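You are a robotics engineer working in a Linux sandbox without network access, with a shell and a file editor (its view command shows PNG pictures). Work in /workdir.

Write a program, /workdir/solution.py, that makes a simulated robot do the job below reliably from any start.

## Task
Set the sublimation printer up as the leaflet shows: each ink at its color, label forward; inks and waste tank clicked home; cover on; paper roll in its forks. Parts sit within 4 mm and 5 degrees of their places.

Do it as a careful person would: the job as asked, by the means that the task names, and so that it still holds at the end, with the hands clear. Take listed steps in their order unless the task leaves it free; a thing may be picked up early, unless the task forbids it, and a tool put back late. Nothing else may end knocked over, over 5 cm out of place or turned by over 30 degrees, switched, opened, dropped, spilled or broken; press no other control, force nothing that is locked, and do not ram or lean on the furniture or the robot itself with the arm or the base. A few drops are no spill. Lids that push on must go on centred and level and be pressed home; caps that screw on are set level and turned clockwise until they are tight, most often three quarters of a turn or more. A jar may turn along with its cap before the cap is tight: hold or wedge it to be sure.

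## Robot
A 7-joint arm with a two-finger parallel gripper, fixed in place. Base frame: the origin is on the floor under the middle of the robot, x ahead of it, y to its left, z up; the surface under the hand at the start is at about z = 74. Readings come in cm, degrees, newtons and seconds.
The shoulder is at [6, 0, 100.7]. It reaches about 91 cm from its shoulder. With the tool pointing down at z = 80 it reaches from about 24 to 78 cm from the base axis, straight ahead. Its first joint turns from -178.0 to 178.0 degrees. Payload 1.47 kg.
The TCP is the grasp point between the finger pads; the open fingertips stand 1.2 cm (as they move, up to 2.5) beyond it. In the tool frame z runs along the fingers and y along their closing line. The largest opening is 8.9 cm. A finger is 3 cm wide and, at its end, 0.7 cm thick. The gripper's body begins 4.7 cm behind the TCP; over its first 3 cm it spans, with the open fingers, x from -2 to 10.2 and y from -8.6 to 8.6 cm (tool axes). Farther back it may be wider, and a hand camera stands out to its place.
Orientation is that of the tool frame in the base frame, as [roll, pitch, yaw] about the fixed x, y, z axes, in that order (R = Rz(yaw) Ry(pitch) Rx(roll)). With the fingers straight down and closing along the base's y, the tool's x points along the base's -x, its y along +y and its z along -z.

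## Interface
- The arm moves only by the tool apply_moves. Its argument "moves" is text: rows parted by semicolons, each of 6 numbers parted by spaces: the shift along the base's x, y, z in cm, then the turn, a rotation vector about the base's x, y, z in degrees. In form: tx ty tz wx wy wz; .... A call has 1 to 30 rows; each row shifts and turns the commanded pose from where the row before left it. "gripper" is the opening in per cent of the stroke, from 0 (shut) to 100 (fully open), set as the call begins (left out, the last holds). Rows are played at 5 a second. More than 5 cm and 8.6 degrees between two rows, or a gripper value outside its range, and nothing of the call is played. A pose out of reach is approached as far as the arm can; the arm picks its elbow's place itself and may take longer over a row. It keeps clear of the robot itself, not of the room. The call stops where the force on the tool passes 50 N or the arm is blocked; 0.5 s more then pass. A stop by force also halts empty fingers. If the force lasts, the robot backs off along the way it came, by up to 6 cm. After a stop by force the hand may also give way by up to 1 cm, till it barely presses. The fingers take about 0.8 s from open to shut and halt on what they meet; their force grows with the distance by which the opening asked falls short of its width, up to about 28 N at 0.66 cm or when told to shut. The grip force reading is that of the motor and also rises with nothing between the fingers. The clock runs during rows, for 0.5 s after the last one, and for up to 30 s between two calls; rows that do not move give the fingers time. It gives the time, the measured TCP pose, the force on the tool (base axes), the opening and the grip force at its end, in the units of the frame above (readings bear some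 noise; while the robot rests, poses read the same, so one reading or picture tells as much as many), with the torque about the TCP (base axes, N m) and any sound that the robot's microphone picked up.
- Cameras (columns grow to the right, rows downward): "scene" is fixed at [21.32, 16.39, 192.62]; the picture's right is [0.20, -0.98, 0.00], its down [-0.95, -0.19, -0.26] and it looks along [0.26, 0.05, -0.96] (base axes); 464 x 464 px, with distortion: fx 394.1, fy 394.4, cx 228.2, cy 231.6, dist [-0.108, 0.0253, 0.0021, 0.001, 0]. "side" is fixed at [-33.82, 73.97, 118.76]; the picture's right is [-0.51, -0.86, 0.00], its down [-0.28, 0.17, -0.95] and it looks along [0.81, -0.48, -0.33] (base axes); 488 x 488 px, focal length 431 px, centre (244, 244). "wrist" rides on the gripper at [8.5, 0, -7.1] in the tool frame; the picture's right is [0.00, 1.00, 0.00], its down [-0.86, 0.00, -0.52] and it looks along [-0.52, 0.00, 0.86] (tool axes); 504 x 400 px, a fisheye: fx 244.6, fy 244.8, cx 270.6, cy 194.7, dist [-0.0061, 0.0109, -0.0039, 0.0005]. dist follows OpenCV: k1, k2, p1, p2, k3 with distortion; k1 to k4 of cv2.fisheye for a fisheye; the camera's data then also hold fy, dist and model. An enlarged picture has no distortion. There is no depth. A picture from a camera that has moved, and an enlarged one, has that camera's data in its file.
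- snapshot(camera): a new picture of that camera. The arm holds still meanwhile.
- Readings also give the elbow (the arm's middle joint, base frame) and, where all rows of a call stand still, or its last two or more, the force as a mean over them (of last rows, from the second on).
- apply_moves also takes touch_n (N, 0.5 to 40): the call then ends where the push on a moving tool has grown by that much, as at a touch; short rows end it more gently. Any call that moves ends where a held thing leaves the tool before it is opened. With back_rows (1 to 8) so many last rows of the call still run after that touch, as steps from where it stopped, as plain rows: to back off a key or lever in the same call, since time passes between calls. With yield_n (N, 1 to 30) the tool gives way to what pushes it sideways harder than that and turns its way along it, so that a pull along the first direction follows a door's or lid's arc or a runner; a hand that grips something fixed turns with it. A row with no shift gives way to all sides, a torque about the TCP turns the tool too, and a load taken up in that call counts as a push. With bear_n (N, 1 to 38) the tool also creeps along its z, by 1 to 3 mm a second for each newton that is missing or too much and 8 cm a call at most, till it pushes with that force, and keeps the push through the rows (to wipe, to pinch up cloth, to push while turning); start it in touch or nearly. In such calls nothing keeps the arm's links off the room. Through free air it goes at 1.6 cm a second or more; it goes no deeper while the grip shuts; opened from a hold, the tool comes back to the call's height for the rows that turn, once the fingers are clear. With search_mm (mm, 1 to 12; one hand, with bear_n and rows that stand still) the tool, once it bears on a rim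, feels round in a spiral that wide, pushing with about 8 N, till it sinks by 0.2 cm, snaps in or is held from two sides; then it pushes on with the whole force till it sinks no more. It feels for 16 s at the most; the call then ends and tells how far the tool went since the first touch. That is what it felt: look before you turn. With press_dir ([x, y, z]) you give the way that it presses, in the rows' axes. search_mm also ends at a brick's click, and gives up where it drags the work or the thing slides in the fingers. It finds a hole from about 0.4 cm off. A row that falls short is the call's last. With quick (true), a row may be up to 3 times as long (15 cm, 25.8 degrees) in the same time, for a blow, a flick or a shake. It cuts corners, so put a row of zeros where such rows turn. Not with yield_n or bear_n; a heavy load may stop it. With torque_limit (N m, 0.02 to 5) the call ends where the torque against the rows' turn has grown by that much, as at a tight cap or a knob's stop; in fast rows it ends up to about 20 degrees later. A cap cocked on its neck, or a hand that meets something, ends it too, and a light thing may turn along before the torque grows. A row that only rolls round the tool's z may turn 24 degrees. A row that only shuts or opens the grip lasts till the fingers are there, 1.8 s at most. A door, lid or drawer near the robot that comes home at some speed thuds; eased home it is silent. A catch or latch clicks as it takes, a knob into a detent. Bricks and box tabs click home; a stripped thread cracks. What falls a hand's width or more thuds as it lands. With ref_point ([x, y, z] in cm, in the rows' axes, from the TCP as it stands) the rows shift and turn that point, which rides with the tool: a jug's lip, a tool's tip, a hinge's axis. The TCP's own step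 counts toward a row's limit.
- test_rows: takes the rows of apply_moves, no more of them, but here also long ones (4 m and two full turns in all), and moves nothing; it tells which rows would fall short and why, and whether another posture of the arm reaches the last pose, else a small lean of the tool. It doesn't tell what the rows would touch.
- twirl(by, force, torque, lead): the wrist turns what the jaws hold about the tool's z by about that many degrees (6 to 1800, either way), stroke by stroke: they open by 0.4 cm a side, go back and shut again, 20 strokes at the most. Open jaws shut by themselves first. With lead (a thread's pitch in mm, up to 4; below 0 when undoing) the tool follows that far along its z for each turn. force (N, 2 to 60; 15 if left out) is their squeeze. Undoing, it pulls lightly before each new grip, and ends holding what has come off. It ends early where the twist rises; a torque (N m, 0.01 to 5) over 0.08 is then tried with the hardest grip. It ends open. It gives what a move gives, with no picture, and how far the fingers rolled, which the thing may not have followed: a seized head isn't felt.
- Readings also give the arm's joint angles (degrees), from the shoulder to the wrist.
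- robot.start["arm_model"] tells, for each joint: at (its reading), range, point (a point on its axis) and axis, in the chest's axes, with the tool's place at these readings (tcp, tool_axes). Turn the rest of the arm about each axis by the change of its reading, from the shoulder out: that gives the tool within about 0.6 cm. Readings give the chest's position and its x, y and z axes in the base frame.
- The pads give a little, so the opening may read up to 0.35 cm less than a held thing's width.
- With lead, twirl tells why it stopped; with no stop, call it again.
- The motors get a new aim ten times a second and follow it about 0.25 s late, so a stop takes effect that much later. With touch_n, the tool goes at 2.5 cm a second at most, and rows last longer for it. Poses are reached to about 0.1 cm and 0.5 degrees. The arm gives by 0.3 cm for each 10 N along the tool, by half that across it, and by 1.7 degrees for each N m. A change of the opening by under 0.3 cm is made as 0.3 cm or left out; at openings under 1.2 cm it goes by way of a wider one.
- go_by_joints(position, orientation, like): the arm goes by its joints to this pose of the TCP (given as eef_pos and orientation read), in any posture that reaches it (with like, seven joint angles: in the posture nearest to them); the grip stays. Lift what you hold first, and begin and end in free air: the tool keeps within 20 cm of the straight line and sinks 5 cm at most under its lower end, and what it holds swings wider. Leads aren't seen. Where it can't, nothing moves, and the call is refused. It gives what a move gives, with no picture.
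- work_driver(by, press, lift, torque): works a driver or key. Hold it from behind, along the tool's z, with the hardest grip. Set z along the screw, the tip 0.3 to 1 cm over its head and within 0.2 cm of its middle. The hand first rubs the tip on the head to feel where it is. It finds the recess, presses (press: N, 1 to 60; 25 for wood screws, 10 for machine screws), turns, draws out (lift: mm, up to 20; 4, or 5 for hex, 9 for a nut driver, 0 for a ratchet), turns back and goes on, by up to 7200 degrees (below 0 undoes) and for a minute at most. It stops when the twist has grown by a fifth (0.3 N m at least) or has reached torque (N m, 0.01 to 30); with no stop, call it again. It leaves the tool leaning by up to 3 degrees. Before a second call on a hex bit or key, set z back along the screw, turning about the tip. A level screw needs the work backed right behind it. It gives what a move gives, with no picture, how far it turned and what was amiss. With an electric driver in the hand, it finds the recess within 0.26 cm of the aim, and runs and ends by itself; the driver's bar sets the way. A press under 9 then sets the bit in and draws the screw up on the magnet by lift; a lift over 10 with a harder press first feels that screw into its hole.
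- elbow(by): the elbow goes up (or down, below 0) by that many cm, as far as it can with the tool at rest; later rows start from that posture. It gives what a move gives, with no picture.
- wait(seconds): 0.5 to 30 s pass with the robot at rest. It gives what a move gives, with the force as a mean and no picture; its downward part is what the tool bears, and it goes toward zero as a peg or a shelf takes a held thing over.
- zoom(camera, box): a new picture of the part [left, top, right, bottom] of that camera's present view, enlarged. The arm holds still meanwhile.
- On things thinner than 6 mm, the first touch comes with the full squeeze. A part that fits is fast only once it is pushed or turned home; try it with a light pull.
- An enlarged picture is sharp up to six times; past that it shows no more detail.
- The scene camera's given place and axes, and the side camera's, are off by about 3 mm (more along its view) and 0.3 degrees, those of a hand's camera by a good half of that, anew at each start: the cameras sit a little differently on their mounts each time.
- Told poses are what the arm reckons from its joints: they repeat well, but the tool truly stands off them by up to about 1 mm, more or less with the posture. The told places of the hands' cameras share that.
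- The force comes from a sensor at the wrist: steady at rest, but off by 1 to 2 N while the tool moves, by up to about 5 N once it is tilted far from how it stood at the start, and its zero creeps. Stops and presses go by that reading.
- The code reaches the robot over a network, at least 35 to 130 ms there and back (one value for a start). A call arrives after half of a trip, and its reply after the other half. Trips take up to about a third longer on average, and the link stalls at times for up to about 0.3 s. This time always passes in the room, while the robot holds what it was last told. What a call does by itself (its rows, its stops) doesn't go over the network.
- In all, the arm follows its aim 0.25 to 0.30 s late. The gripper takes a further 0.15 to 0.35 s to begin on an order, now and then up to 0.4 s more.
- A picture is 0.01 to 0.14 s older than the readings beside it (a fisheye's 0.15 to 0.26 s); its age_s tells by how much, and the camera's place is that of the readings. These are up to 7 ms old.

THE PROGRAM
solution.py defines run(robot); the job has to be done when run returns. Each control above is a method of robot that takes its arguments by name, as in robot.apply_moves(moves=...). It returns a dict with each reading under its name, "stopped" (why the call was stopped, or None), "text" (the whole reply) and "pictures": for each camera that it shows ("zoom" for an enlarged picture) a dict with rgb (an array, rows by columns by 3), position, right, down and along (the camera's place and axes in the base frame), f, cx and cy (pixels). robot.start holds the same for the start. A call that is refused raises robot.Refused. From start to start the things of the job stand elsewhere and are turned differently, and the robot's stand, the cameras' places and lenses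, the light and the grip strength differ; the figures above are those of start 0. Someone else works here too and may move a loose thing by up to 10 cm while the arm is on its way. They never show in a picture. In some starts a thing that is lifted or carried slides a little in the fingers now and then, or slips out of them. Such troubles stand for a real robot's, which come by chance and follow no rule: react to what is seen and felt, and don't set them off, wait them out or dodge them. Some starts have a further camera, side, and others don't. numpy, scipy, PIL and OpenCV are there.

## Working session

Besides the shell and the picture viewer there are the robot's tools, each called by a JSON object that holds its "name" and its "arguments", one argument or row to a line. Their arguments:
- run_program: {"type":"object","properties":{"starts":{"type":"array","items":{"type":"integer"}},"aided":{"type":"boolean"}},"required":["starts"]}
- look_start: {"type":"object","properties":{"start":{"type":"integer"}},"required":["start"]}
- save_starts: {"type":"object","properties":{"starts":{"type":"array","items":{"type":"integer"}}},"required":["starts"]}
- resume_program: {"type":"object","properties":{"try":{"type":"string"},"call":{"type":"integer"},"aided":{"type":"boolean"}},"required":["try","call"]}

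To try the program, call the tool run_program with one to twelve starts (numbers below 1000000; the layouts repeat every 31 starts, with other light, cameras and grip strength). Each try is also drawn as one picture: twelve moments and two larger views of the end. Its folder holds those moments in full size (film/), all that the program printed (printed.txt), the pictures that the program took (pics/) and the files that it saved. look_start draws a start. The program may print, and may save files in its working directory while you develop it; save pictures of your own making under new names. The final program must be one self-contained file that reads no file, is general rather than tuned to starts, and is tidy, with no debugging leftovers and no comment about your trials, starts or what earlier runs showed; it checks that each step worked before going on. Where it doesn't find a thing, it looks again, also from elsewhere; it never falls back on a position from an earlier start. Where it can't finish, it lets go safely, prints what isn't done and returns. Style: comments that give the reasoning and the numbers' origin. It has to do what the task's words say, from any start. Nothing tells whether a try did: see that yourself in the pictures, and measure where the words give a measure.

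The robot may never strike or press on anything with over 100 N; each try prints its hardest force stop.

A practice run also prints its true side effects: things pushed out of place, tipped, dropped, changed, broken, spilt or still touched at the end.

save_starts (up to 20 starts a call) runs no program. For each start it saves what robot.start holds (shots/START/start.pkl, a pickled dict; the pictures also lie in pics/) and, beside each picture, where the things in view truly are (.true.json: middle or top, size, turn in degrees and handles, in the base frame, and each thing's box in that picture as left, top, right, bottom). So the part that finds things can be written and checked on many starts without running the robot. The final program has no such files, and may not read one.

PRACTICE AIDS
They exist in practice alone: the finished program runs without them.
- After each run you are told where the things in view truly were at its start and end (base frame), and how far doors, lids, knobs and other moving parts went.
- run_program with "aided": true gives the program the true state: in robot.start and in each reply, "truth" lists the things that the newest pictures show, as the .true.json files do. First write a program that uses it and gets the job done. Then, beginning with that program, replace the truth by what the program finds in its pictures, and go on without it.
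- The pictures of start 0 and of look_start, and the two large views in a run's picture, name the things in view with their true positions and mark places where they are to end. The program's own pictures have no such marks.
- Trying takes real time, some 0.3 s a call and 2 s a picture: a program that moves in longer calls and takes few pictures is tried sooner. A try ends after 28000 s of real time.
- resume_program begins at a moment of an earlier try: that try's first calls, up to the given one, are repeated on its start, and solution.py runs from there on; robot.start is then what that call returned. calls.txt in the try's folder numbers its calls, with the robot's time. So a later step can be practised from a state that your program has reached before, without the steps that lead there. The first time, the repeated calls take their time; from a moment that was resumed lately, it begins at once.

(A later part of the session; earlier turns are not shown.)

View /workdir/runs/049_start111/film.png

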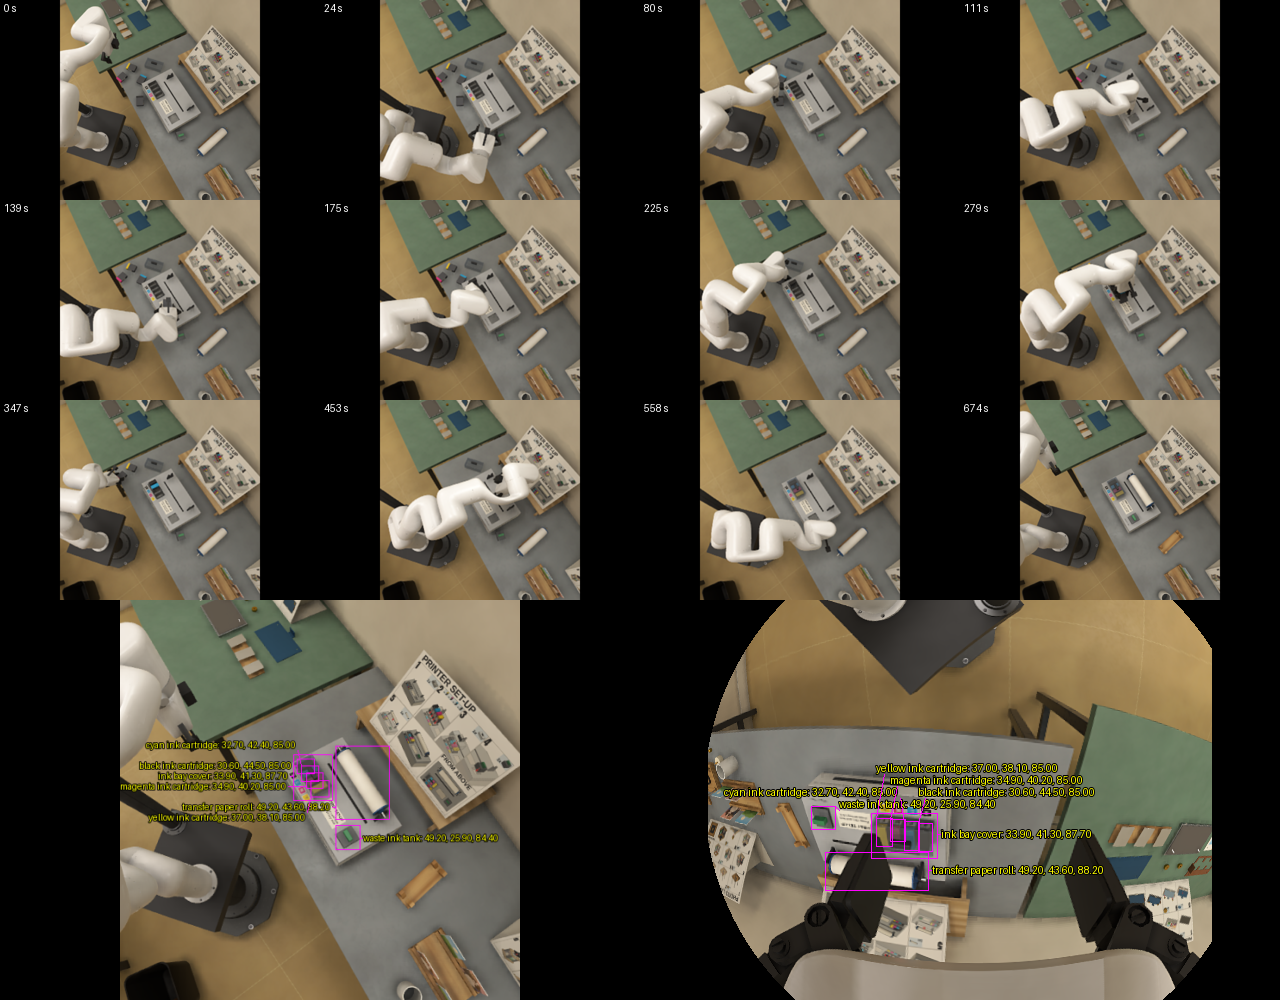

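View /workdir/runs/049_start108/film.png

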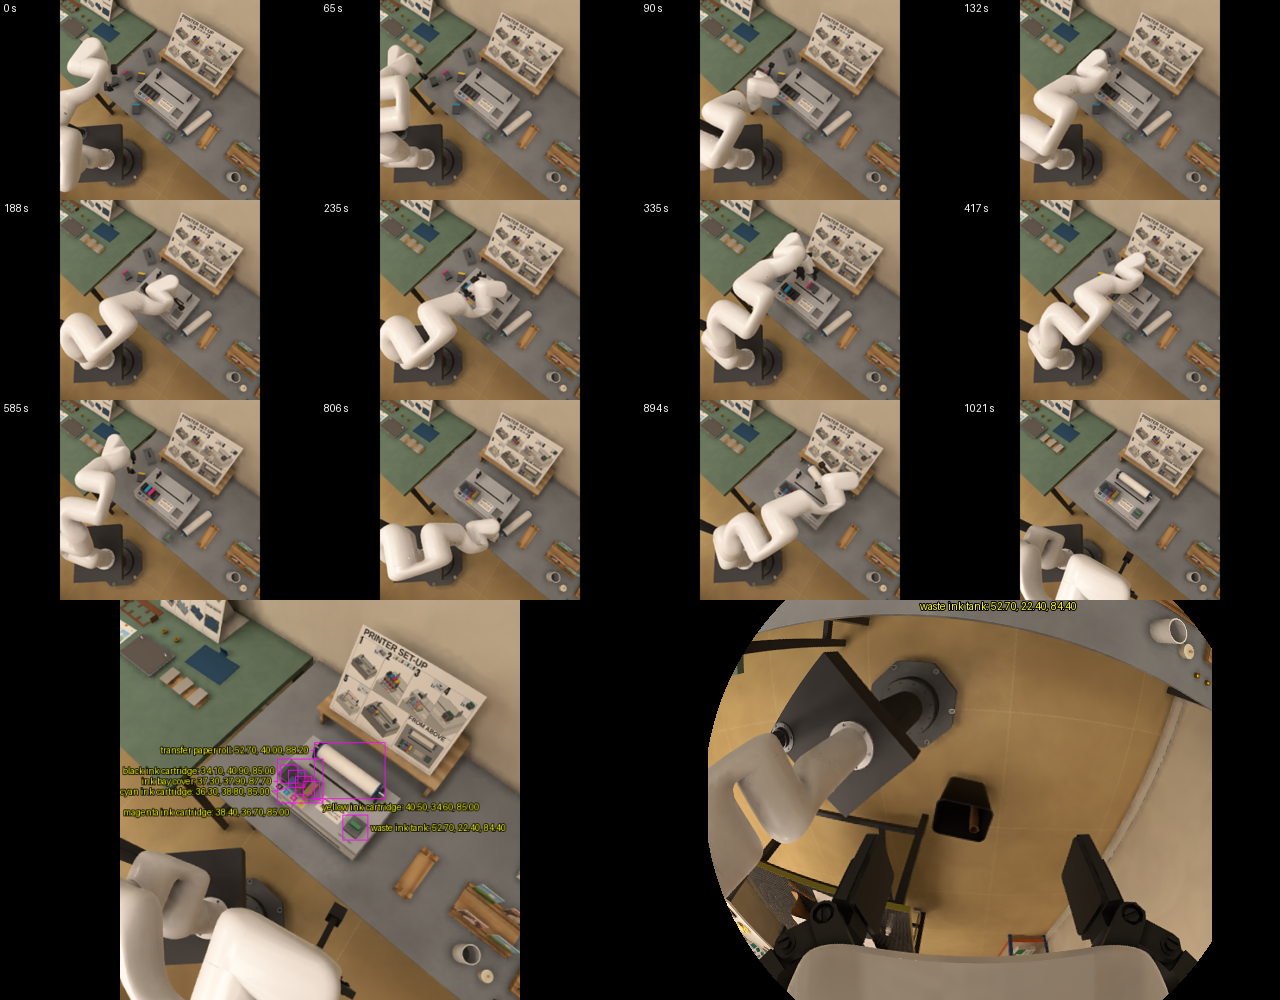

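View /workdir/runs/049_start109/film.png

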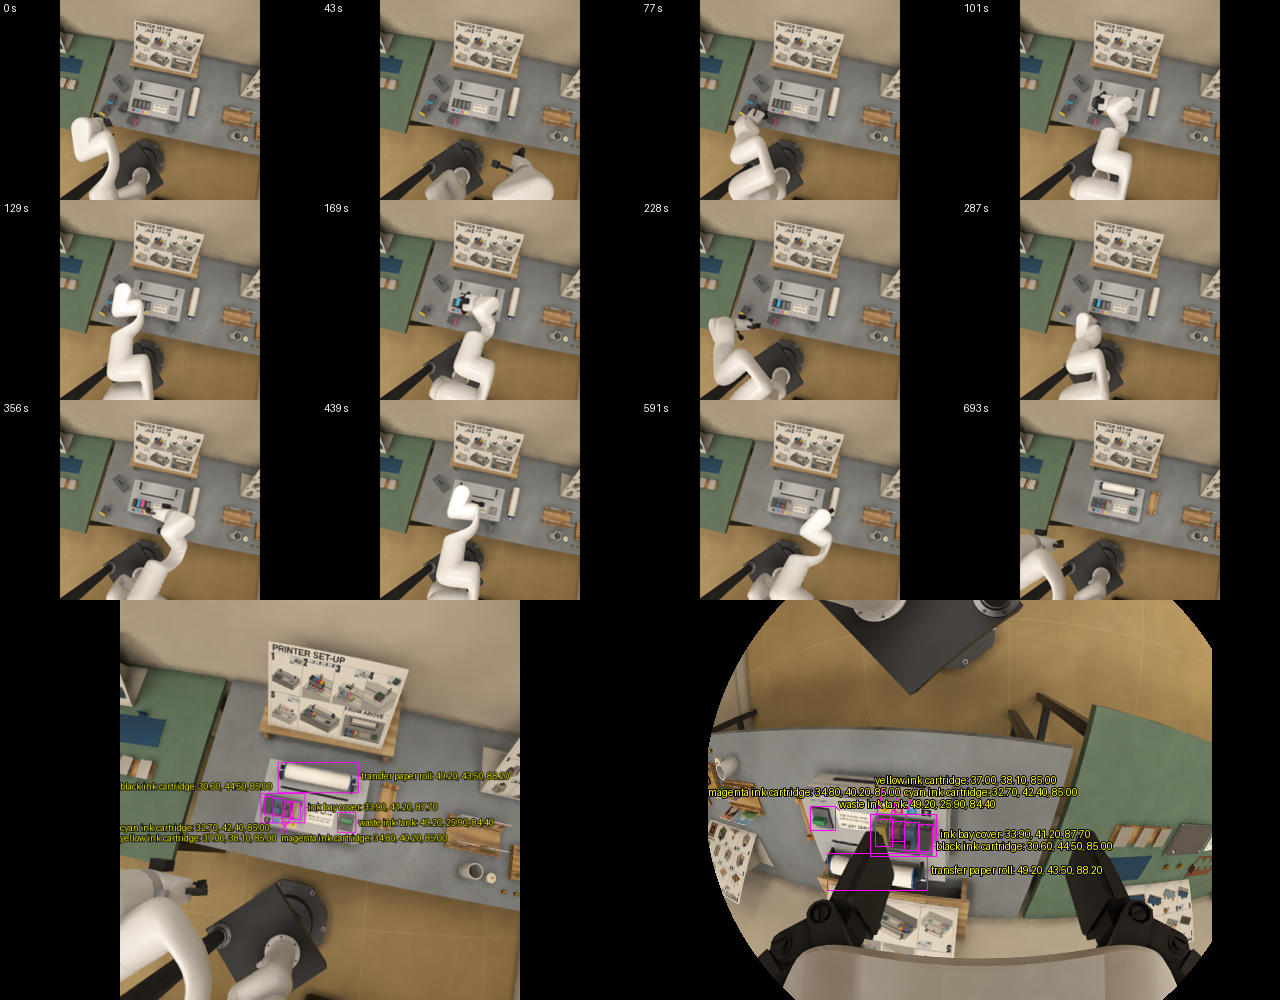

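View /workdir/runs/049_start110/film.png

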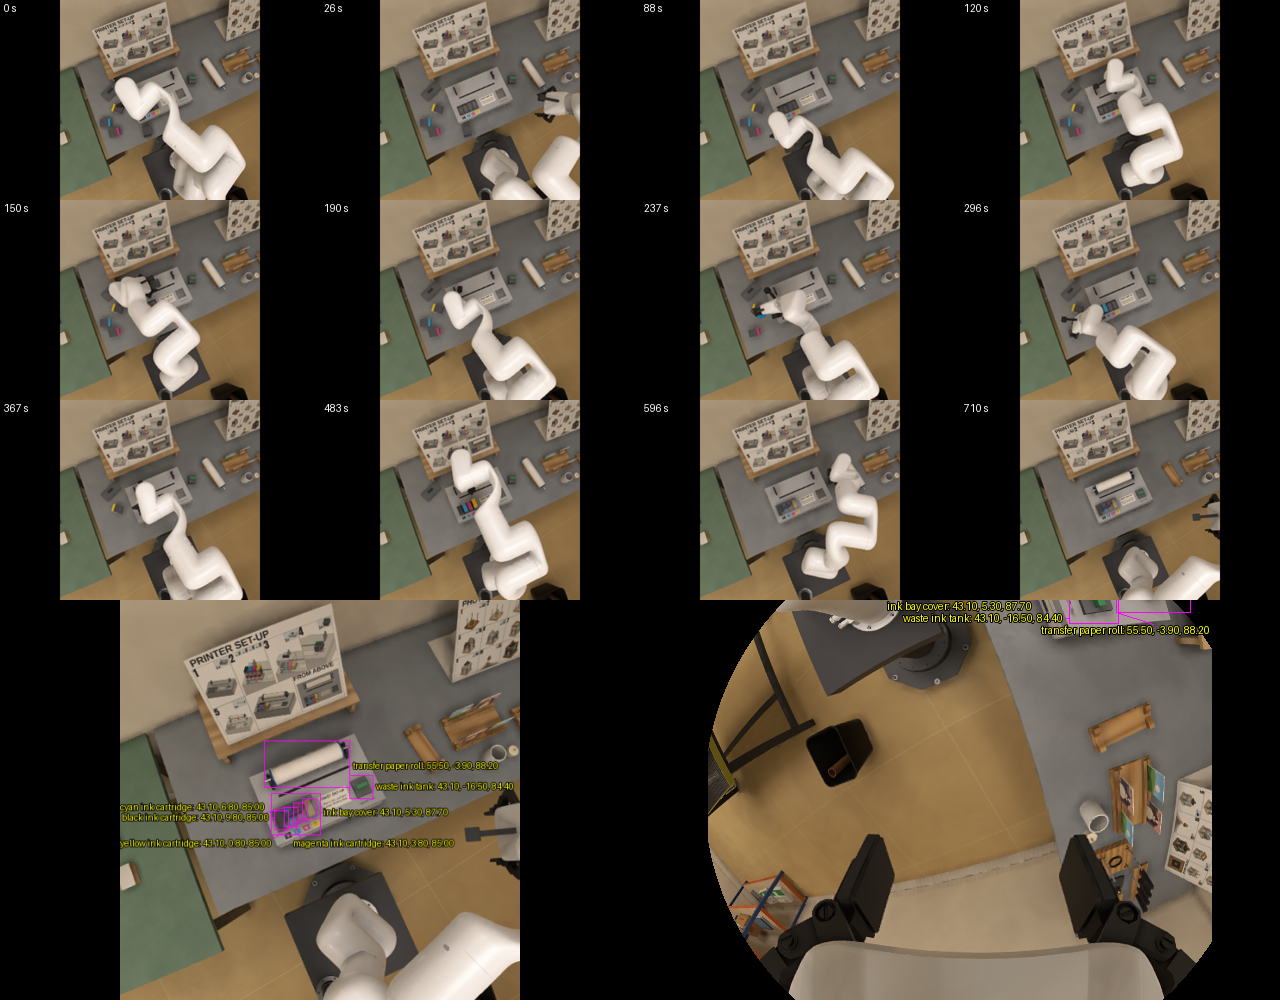

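```bash
cd /workdir && for d in runs/048_start10* runs/049_start1*; do echo "== $d"; sort $d/printed.txt | uniq -c | sort -rn | head -8; done; echo; cat src/90_job.py; awk 'length>120' solution.py | wc -l; grep -nE "open\(|truth|pickle|imwrite|\.save\(|import " solution.py
```

```text
== runs/048_start102
      1 cyan ink: stopped in row 4: the held thing left the tool; the commanded pose is now the measured one
      1 The printer is set up.
== runs/048_start103
      1 The printer is set up.
== runs/048_start104
      1 waste tank: the fingers didn't shut on it as planned
      1 The printer is set up.
== runs/048_start105
      1 The printer is set up.
== runs/048_start106
      1 magenta ink: it isn't where it was
      1 The printer is set up.
== runs/048_start107
     16 magenta ink: it isn't to be seen
      1 magenta ink: the held thing left the tool; the commanded pose is now the measured one
      1 black ink: the held thing left the tool; the commanded pose is now the measured one
      1 black ink: the fingers didn't shut on it as planned
      1 black ink: stopped in row 4: the held thing left the tool; the commanded pose is now the measured one
      1 Not done: magenta ink, cover, waste tank, paper roll
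== runs/049_start108
      1 magenta ink: the held thing left the tool; the commanded pose is now the measured one
      1 magenta ink: it can't be set down the way it is held
      1 cover: it doesn't lie as planned
      1 The printer is set up.
== runs/049_start109
      1 waste tank: stopped in row 7: the held thing left the tool; the commanded pose is now the measured one
      1 magenta ink: stopped in row 4: the held thing left the tool; the commanded pose is now the measured one
      1 The printer is set up.
== runs/049_start110
      1 The printer is set up.
== runs/049_start111
      1 The printer is set up.

# ----------------------------------------------------------------------------
# The job.
# ----------------------------------------------------------------------------

STEPS = 140  # an untroubled job takes about 25
SETBACKS = 15  # a part is given up after so many failed steps; one slip may cost three of them
# The spiral finds a hole from 0.4 cm off. Failing that, a part is tried again at these offsets across the
# fingers' closing line; along that line the pads fix it.
TRIES = (0, 0, 0.6, -0.6)
FAILURES = (Trouble, ValueError, IndexError)  # a fit that breaks down on an odd picture is a failed step too


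class Job:
    def __init__(self, robot):
        self.driver = Driver(robot)
        self.scene = Scene(self.driver)
        self.planner = Planner(self.driver)
        self.held = None  # the part in the fingers, how it is held and where it was taken

    def hold(self, grasp):
        """Note the tool's pose in the held part's frame."""
        self.held.grasp = grasp
        self.driver.load = apply(inverse(grasp), self.held.part.kind.surface)

    def let_go(self, where):
        """Open the fingers a little, and note where the part is left (None: it has to be looked for)."""
        driver, held = self.driver, self.held
        self.held = driver.load = None
        held.part.last_place = driver.tool[:3, 3]
        held.part.put(where)
        driver.set_opening(max(driver.opening, held.width) + RELEASE_OPENING)

    def gripping(self):
        """The pads give by up to 0.35 cm, so the opening tells the held part's width that closely."""
        return abs(self.driver.opening - self.held.width) < 0.45

    def check_grip(self):
        if not self.gripping():
            raise Trouble("it isn't in the fingers")

    def rise(self, least=0.0):
        """Go straight up till the hand and its load are clear of everything."""
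        driver = self.driver
        obstacles = self.scene.airspace(self.held and self.held.part)
        heights = least + np.arange(0, 13, 2)
        tools = np.array([shift(0, 0, h) @ driver.tool for h in heights])
        room = hand_gaps(tools, [driver.opening], obstacles, 2.2)
        if self.held:
            room = np.minimum(room, gaps(apply(tools, driver.load), 0.0, obstacles))
        best = np.argmax(np.minimum(room, 2.2))
        if heights[best]:
            driver.glide(tools[best], step=1.5)

    def fingertips_to(self, tips, costs, part, height):
        """Bring the shut fingertips over the cheapest of some poses for them; gives the tool's pose for that one."""
        driver = self.driver
        ends = tips @ shift(0, 0, -fingertip(0))
        good = hand_gaps(ends, [0], self.scene.obstacles(part), 0.25) >= 0.25
        driver.set_opening(0)
        return ends[good][driver.go_to_any(shift(0, 0, height) @ ends[good], costs[good], self.scene.airspace())]

    def roll_out(self, part):
        """Roll the paper roll off the printer's wall, where no finger fits behind it, by stroking its top."""
        along, top = part.pose[:3, 0], part.pose[:3, 3] + 2.5 * Z
        away = np.cross(Z, along) * np.sign(np.cross(Z, along) @ (top - self.scene.printer[:3, 3]))
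        choices = grid((0, -3, 3, -6, 6), (-1, 0), (1, -1))  # along it, across it, and the hand's two ways round
        tips = np.array([pose(axes_from(-Z, side * along), top + x * along + out * away) for x, out, side in choices])
        end = self.fingertips_to(tips, np.abs(choices[:, 0]) / 4 + choices[:, 1], part, 9)
        self.driver.settle_at(shift(0, 0, 1.0) @ end)
        if self.driver.glide(shift(0, 0, -0.8) @ end, touch_n=TOUCH, step=0.25):
            # The roll goes half as far as the hand, so the fingertips, 3 cm wide, stay on it for 2.6 cm at least.
            self.driver.rows(np.r_[2.6 * away, 0, 0, 0], step=0.2, bear_n=TOUCH)
        part.put(None)
        self.rise(3)

    def take(self, part, view):
        """Plan, go over the part, look once more, take it and lift it; gives the goal it was taken for."""
        driver, scene = self.driver, self.scene
        plans = self.planner.transfer(part, scene.printer, scene.obstacles(part))
        place = apply(inverse(scene.printer), part.pose[:3, 3])
        if not plans and part.kind is ROLL and place[2] < DECK and PRINTER_BOXES[0].distance(place) < 6:
            self.roll_out(part)
            raise Trouble("it lay too near the printer")
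        if not plans:
            raise Trouble("there is no way to bring it home")
        driver.set_opening(plans[0].width + SPARE_OPENING)
        plan = plans[driver.travel_to_any([plan.hover for plan in plans], scene.airspace())]
        driver.set_opening(plan.width + SPARE_OPENING)
        planned = part.pose
        points = apply(planned, part.kind.middle + 1.3 * (part.kind.surface - part.kind.middle))
        if not scene.confirm(part, driver.zoom("wrist", points), [view]):
            raise Trouble("it has been moved")
        start = part.pose @ inverse(planned) @ plan.start
        if hand_gaps(start[None], [plan.width, driver.opening], scene.obstacles(part), -0.15)[0] < -0.15:
            raise Trouble("it doesn't lie as planned")
        driver.settle_at(shift(0, 0, driver.tool[2, 3] - start[2, 3]) @ start)
        if driver.glide(start, touch_n=TOUCH):
            self.planner.blocked.append(start)
            raise Trouble("the hand met something on its way down")
        driver.settle_at(start)
        driver.set_opening(0)
        self.held = SimpleNamespace(part=part, width=plan.width, start=start, hover=plan.hover)
        self.hold(inverse(part.pose) @ start)
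        part.handled, part.misses = True, []
        if not self.gripping():
            self.planner.blocked.append(start)
            raise Trouble("the fingers didn't shut on it as planned")
        driver.rows(np.array([0, 0, 1.5, 0, 0, 0]), step=0.5)
        self.rise(4)
        self.check_grip()
        return plan.goal

    def look_in_hand(self):
        """Measure how the held part sits; gives whether it has slid."""
        held = self.held
        self.check_grip()
        kind = held.part.kind
        where = self.driver.tool @ inverse(held.grasp)
        view = self.driver.zoom("wrist", apply(where, kind.middle + 1.3 * (kind.surface - kind.middle)))
        grasp = slid_grasp(view, kind, held.grasp, held.width, held.start)
        if grasp is not None:
            self.hold(grasp)
        return grasp is not None

    def carry(self, goals):
        """Bring the held part over one of the goals; gives the plan."""
        held = self.held
        plans = self.planner.placings(held.part.kind, held.grasp, held.width, goals, self.scene.obstacles(held.part))
        if not plans:
            raise Trouble("it can't be set down the way it is held")
        return plans[self.driver.travel_to_any([plan.above for plan in plans], self.scene.airspace(held.part))]

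    def lower(self, plan, end):
        """Lower the held part towards the tool pose at which it would be home; gives whether it got in."""
        driver, entry = self.driver, plan.goal.entry
        driver.settle_at(shift(0, 0, entry + 1.4) @ end)
        # Where it is to rest on something, aim lower, so that the touch ends the move.
        driver.glide(shift(0, 0, plan.drop or -0.8) @ end, touch_n=TOUCH, step=0.25)
        # A part that clicks is caught by its slot once it is 1 cm in; the others must reach their seat.
        enough = end[2, 3] + max(plan.drop + 0.55, entry - 1.0 if self.held.part.clicks else 0)
        self.check_grip()
        while entry and driver.tool[2, 3] > enough:  # it bears on a rim
            sunk = driver.feel_in()
            self.check_grip()
            if sunk < 0.4:
                return False
        return True

    def set_down(self, goals):
        """Carry the held part to one of the goals, lower it till it bears or is deep enough, and let go."""
        driver, held, part = self.driver, self.held, self.held.part
        plan = self.carry(goals)
        for across in TRIES:
            if self.look_in_hand():
                plan = self.carry(goals)
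            goal = plan.goal
            end = goal.pose @ held.grasp
            if self.lower(plan, shift(across * np.cross(Z, end[:3, 1])) @ end):
                break
            driver.rows(np.array([0, 0, end[2, 3] + goal.entry + 2.5 - driver.tool[2, 3], 0, 0, 0]), step=1.0)
        else:
            raise Trouble("it doesn't go in")
        height = driver.tool[2, 3] - end[2, 3]
        if plan.drop and height < plan.drop - 0.1:  # lower down the fingers have no room to open
            driver.rows(np.array([0, 0, plan.drop - height, 0, 0, 0]), step=0.3)
        self.let_go(shift(0, 0, max(height, plan.drop) if plan.drop else 0) @ goal.pose)
        part.level = not goal.entry
        part.felt_home = bool(goal.entry) and not part.clicks
        if goal.entry:
            part.seatings += 1
            part.facing_known = False  # an ink's label is read once more in the slot, before it is pressed
        self.rise(3)

    def put_back(self):
        """Set the held part down where it was taken, by the way it came."""
        driver, held = self.driver, self.held
        driver.travel(held.hover, self.scene.airspace(held.part))
        driver.settle_at(shift(0, 0, driver.tool[2, 3] - held.start[2, 3]) @ held.start)
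        driver.glide(shift(0, 0, -0.5) @ held.start, touch_n=TOUCH, step=0.4)
        self.let_go(held.part.pose)
        self.rise(3)

    def press(self, part):
        """Push a part down with the shut fingertips, in short steps, till its catch clicks."""
        driver, scene = self.driver, self.scene
        top = scene.printer @ part.home @ shift(0, 0, part.kind.top)
        proud = scene.offset(part)[0][2]
        turns = grid(range(0, 360, 30), (0, 10, -10, 20, -20))
        tips = np.array([top @ turn(Z, yaw) @ turn(X, 180 + tilt) for yaw, tilt in turns])
        end = self.fingertips_to(tips, np.abs(turns[:, 1]) / 15, part, proud + 3.5)
        driver.settle_at(shift(0, 0, proud + 1.0) @ end)
        unloaded = driver.force
        driver.glide(end, touch_n=TOUCH, step=0.3)
        for _ in range(25):
            force = driver.force - unloaded
            # Catches take up to 35 N, and the robot stops at 50. A step of 0.1 cm adds 3.3 N at most.
            if driver.heard_click() or force[2] > 40:
                break
            if driver.tool[2, 3] < end[2, 3] - 0.8:
                part.put(None)
                raise Trouble("there is nothing under the fingers")
            # The loaded arm bends and drags the part sideways, which would jam it; so give way to that.
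            driver.rows(np.r_[0.035 * force[:2], -np.clip((43 - force[2]) / 33, 0.1, 0.4), 0, 0, 0], step=0.25)
        height = driver.tool[2, 3] - end[2, 3]
        part.done = driver.heard_click() and height < 0.5
        part.felt_home = part.done or height < 0.1  # with no click, it must also be seen to be home
        part.put(scene.printer @ part.home @ shift(0, 0, 0 if part.felt_home else height))
        driver.rows(np.array([0, 0, 2.0 + 0.07 * max(force[2], 0), 0, 0, 0]), step=1.0)  # the arm gave 0.7 mm a newton
        self.rise(1)

    def advance(self, part):
        """Look at a part and do the next thing that it needs."""
        scene = self.scene
        if part.pose is None:
            scene.search(part)
        self.driver.set_opening(FULL_OPENING)
        view = scene.inspect(part)
        miss, angle = scene.offset(part)
        # The task allows 4 mm and 5 degrees. A catch holds its part closer than that. For the loose parts 0.7 mm
        # are kept for what the camera may be off, and a cover with one end on the bay's frame leans by 3.3 degrees.
        # If such a part is felt home again and again and still looks off, the camera is trusted less.
        leeway = np.clip(0.7 + 0.3 * part.seatings, 1, 1.6)
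        aside, turned = (0.8, 8) if part.clicks else (0.33 * leeway, 2.5 * leeway)
        in_line = length(miss[:2]) < aside and angle < turned
        part.done = part.felt_home = part.felt_home and in_line and miss[2] < 0.5  # depth is better felt than seen
        if part.done:
            return
        if part.clicks and in_line and miss[2] < part.entry - 0.4:
            self.press(part)
        else:
            goal = self.take(part, view)
            self.set_down(home_goals(part, scene.printer) if goal.entry else [goal])

    def recover(self):
        """After trouble: get clear, and put what is still held back where it lay."""
        self.driver.call("wait", seconds=0.5)
        if self.held and not self.gripping():
            self.let_go(None)
        if self.scene.printer is not None:
            self.rise()
        if self.held:
            self.put_back()

    def next_part(self):
        """The part to work on: any ink while one is missing, then the others in the leaflet's order."""
        left = [part for part in self.scene.parts if not part.done]
        inks = [part for part in left if part.kind is INK]
        return min(inks or left[:1], key=lambda part: part.setbacks // 3, default=None)

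    def work(self):
        """Advance one part after another; at first, and after trouble, look over the whole bench."""
        scene, upset, checked = self.scene, True, False
        for _ in range(STEPS):
            part = self.next_part()
            if part is None and not checked:  # the cover lies loose, and the arm has passed it since
                part, checked = scene.parts[4], True
                part.done, part.seatings = False, 3  # it has passed once, so only a plain miss counts
            if part is None or part.setbacks >= SETBACKS:
                break
            try:
                if upset:
                    self.recover()
                    if not scene.measured:
                        scene.find_printer()
                    scene.survey()
                    upset = False
                else:
                    self.advance(part)
                    for other in scene.parts if part.done else ():  # this part may have been in their way
                        other.setbacks //= 2
            except FAILURES as trouble:
                print(f"{part.name}: {trouble}")
                part.setbacks += 1
                upset = not isinstance(trouble, Unsure)

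    def leave(self):
        """End with empty hands, clear of everything."""
        for step in (self.recover, self.lay_down, self.scene.park):
            try:
                step()
            except FAILURES as trouble:
                print(f"Leaving: {trouble}")

    def lay_down(self):
        """The last resort for a part that is still held: lower it till it bears, and open."""
        if self.held:
            self.driver.rows(np.array([0, 0, -30.0, 0, 0, 0]), touch_n=TOUCH)
            self.let_go(None)
            self.rise(5)


def run(robot):
    job = Job(robot)
    job.work()
    job.leave()
    missing = [part.name for part in job.scene.parts if not part.done]
    print("Not done: " + ", ".join(missing) if missing else "The printer is set up.")
0
15:import copy
16:import functools
17:import itertools
18:from types import SimpleNamespace
20:import cv2
21:import numpy as np
22:from scipy.optimize import least_squares
23:from scipy.spatial import ConvexHull
24:from scipy.spatial.transform import Rotation
```

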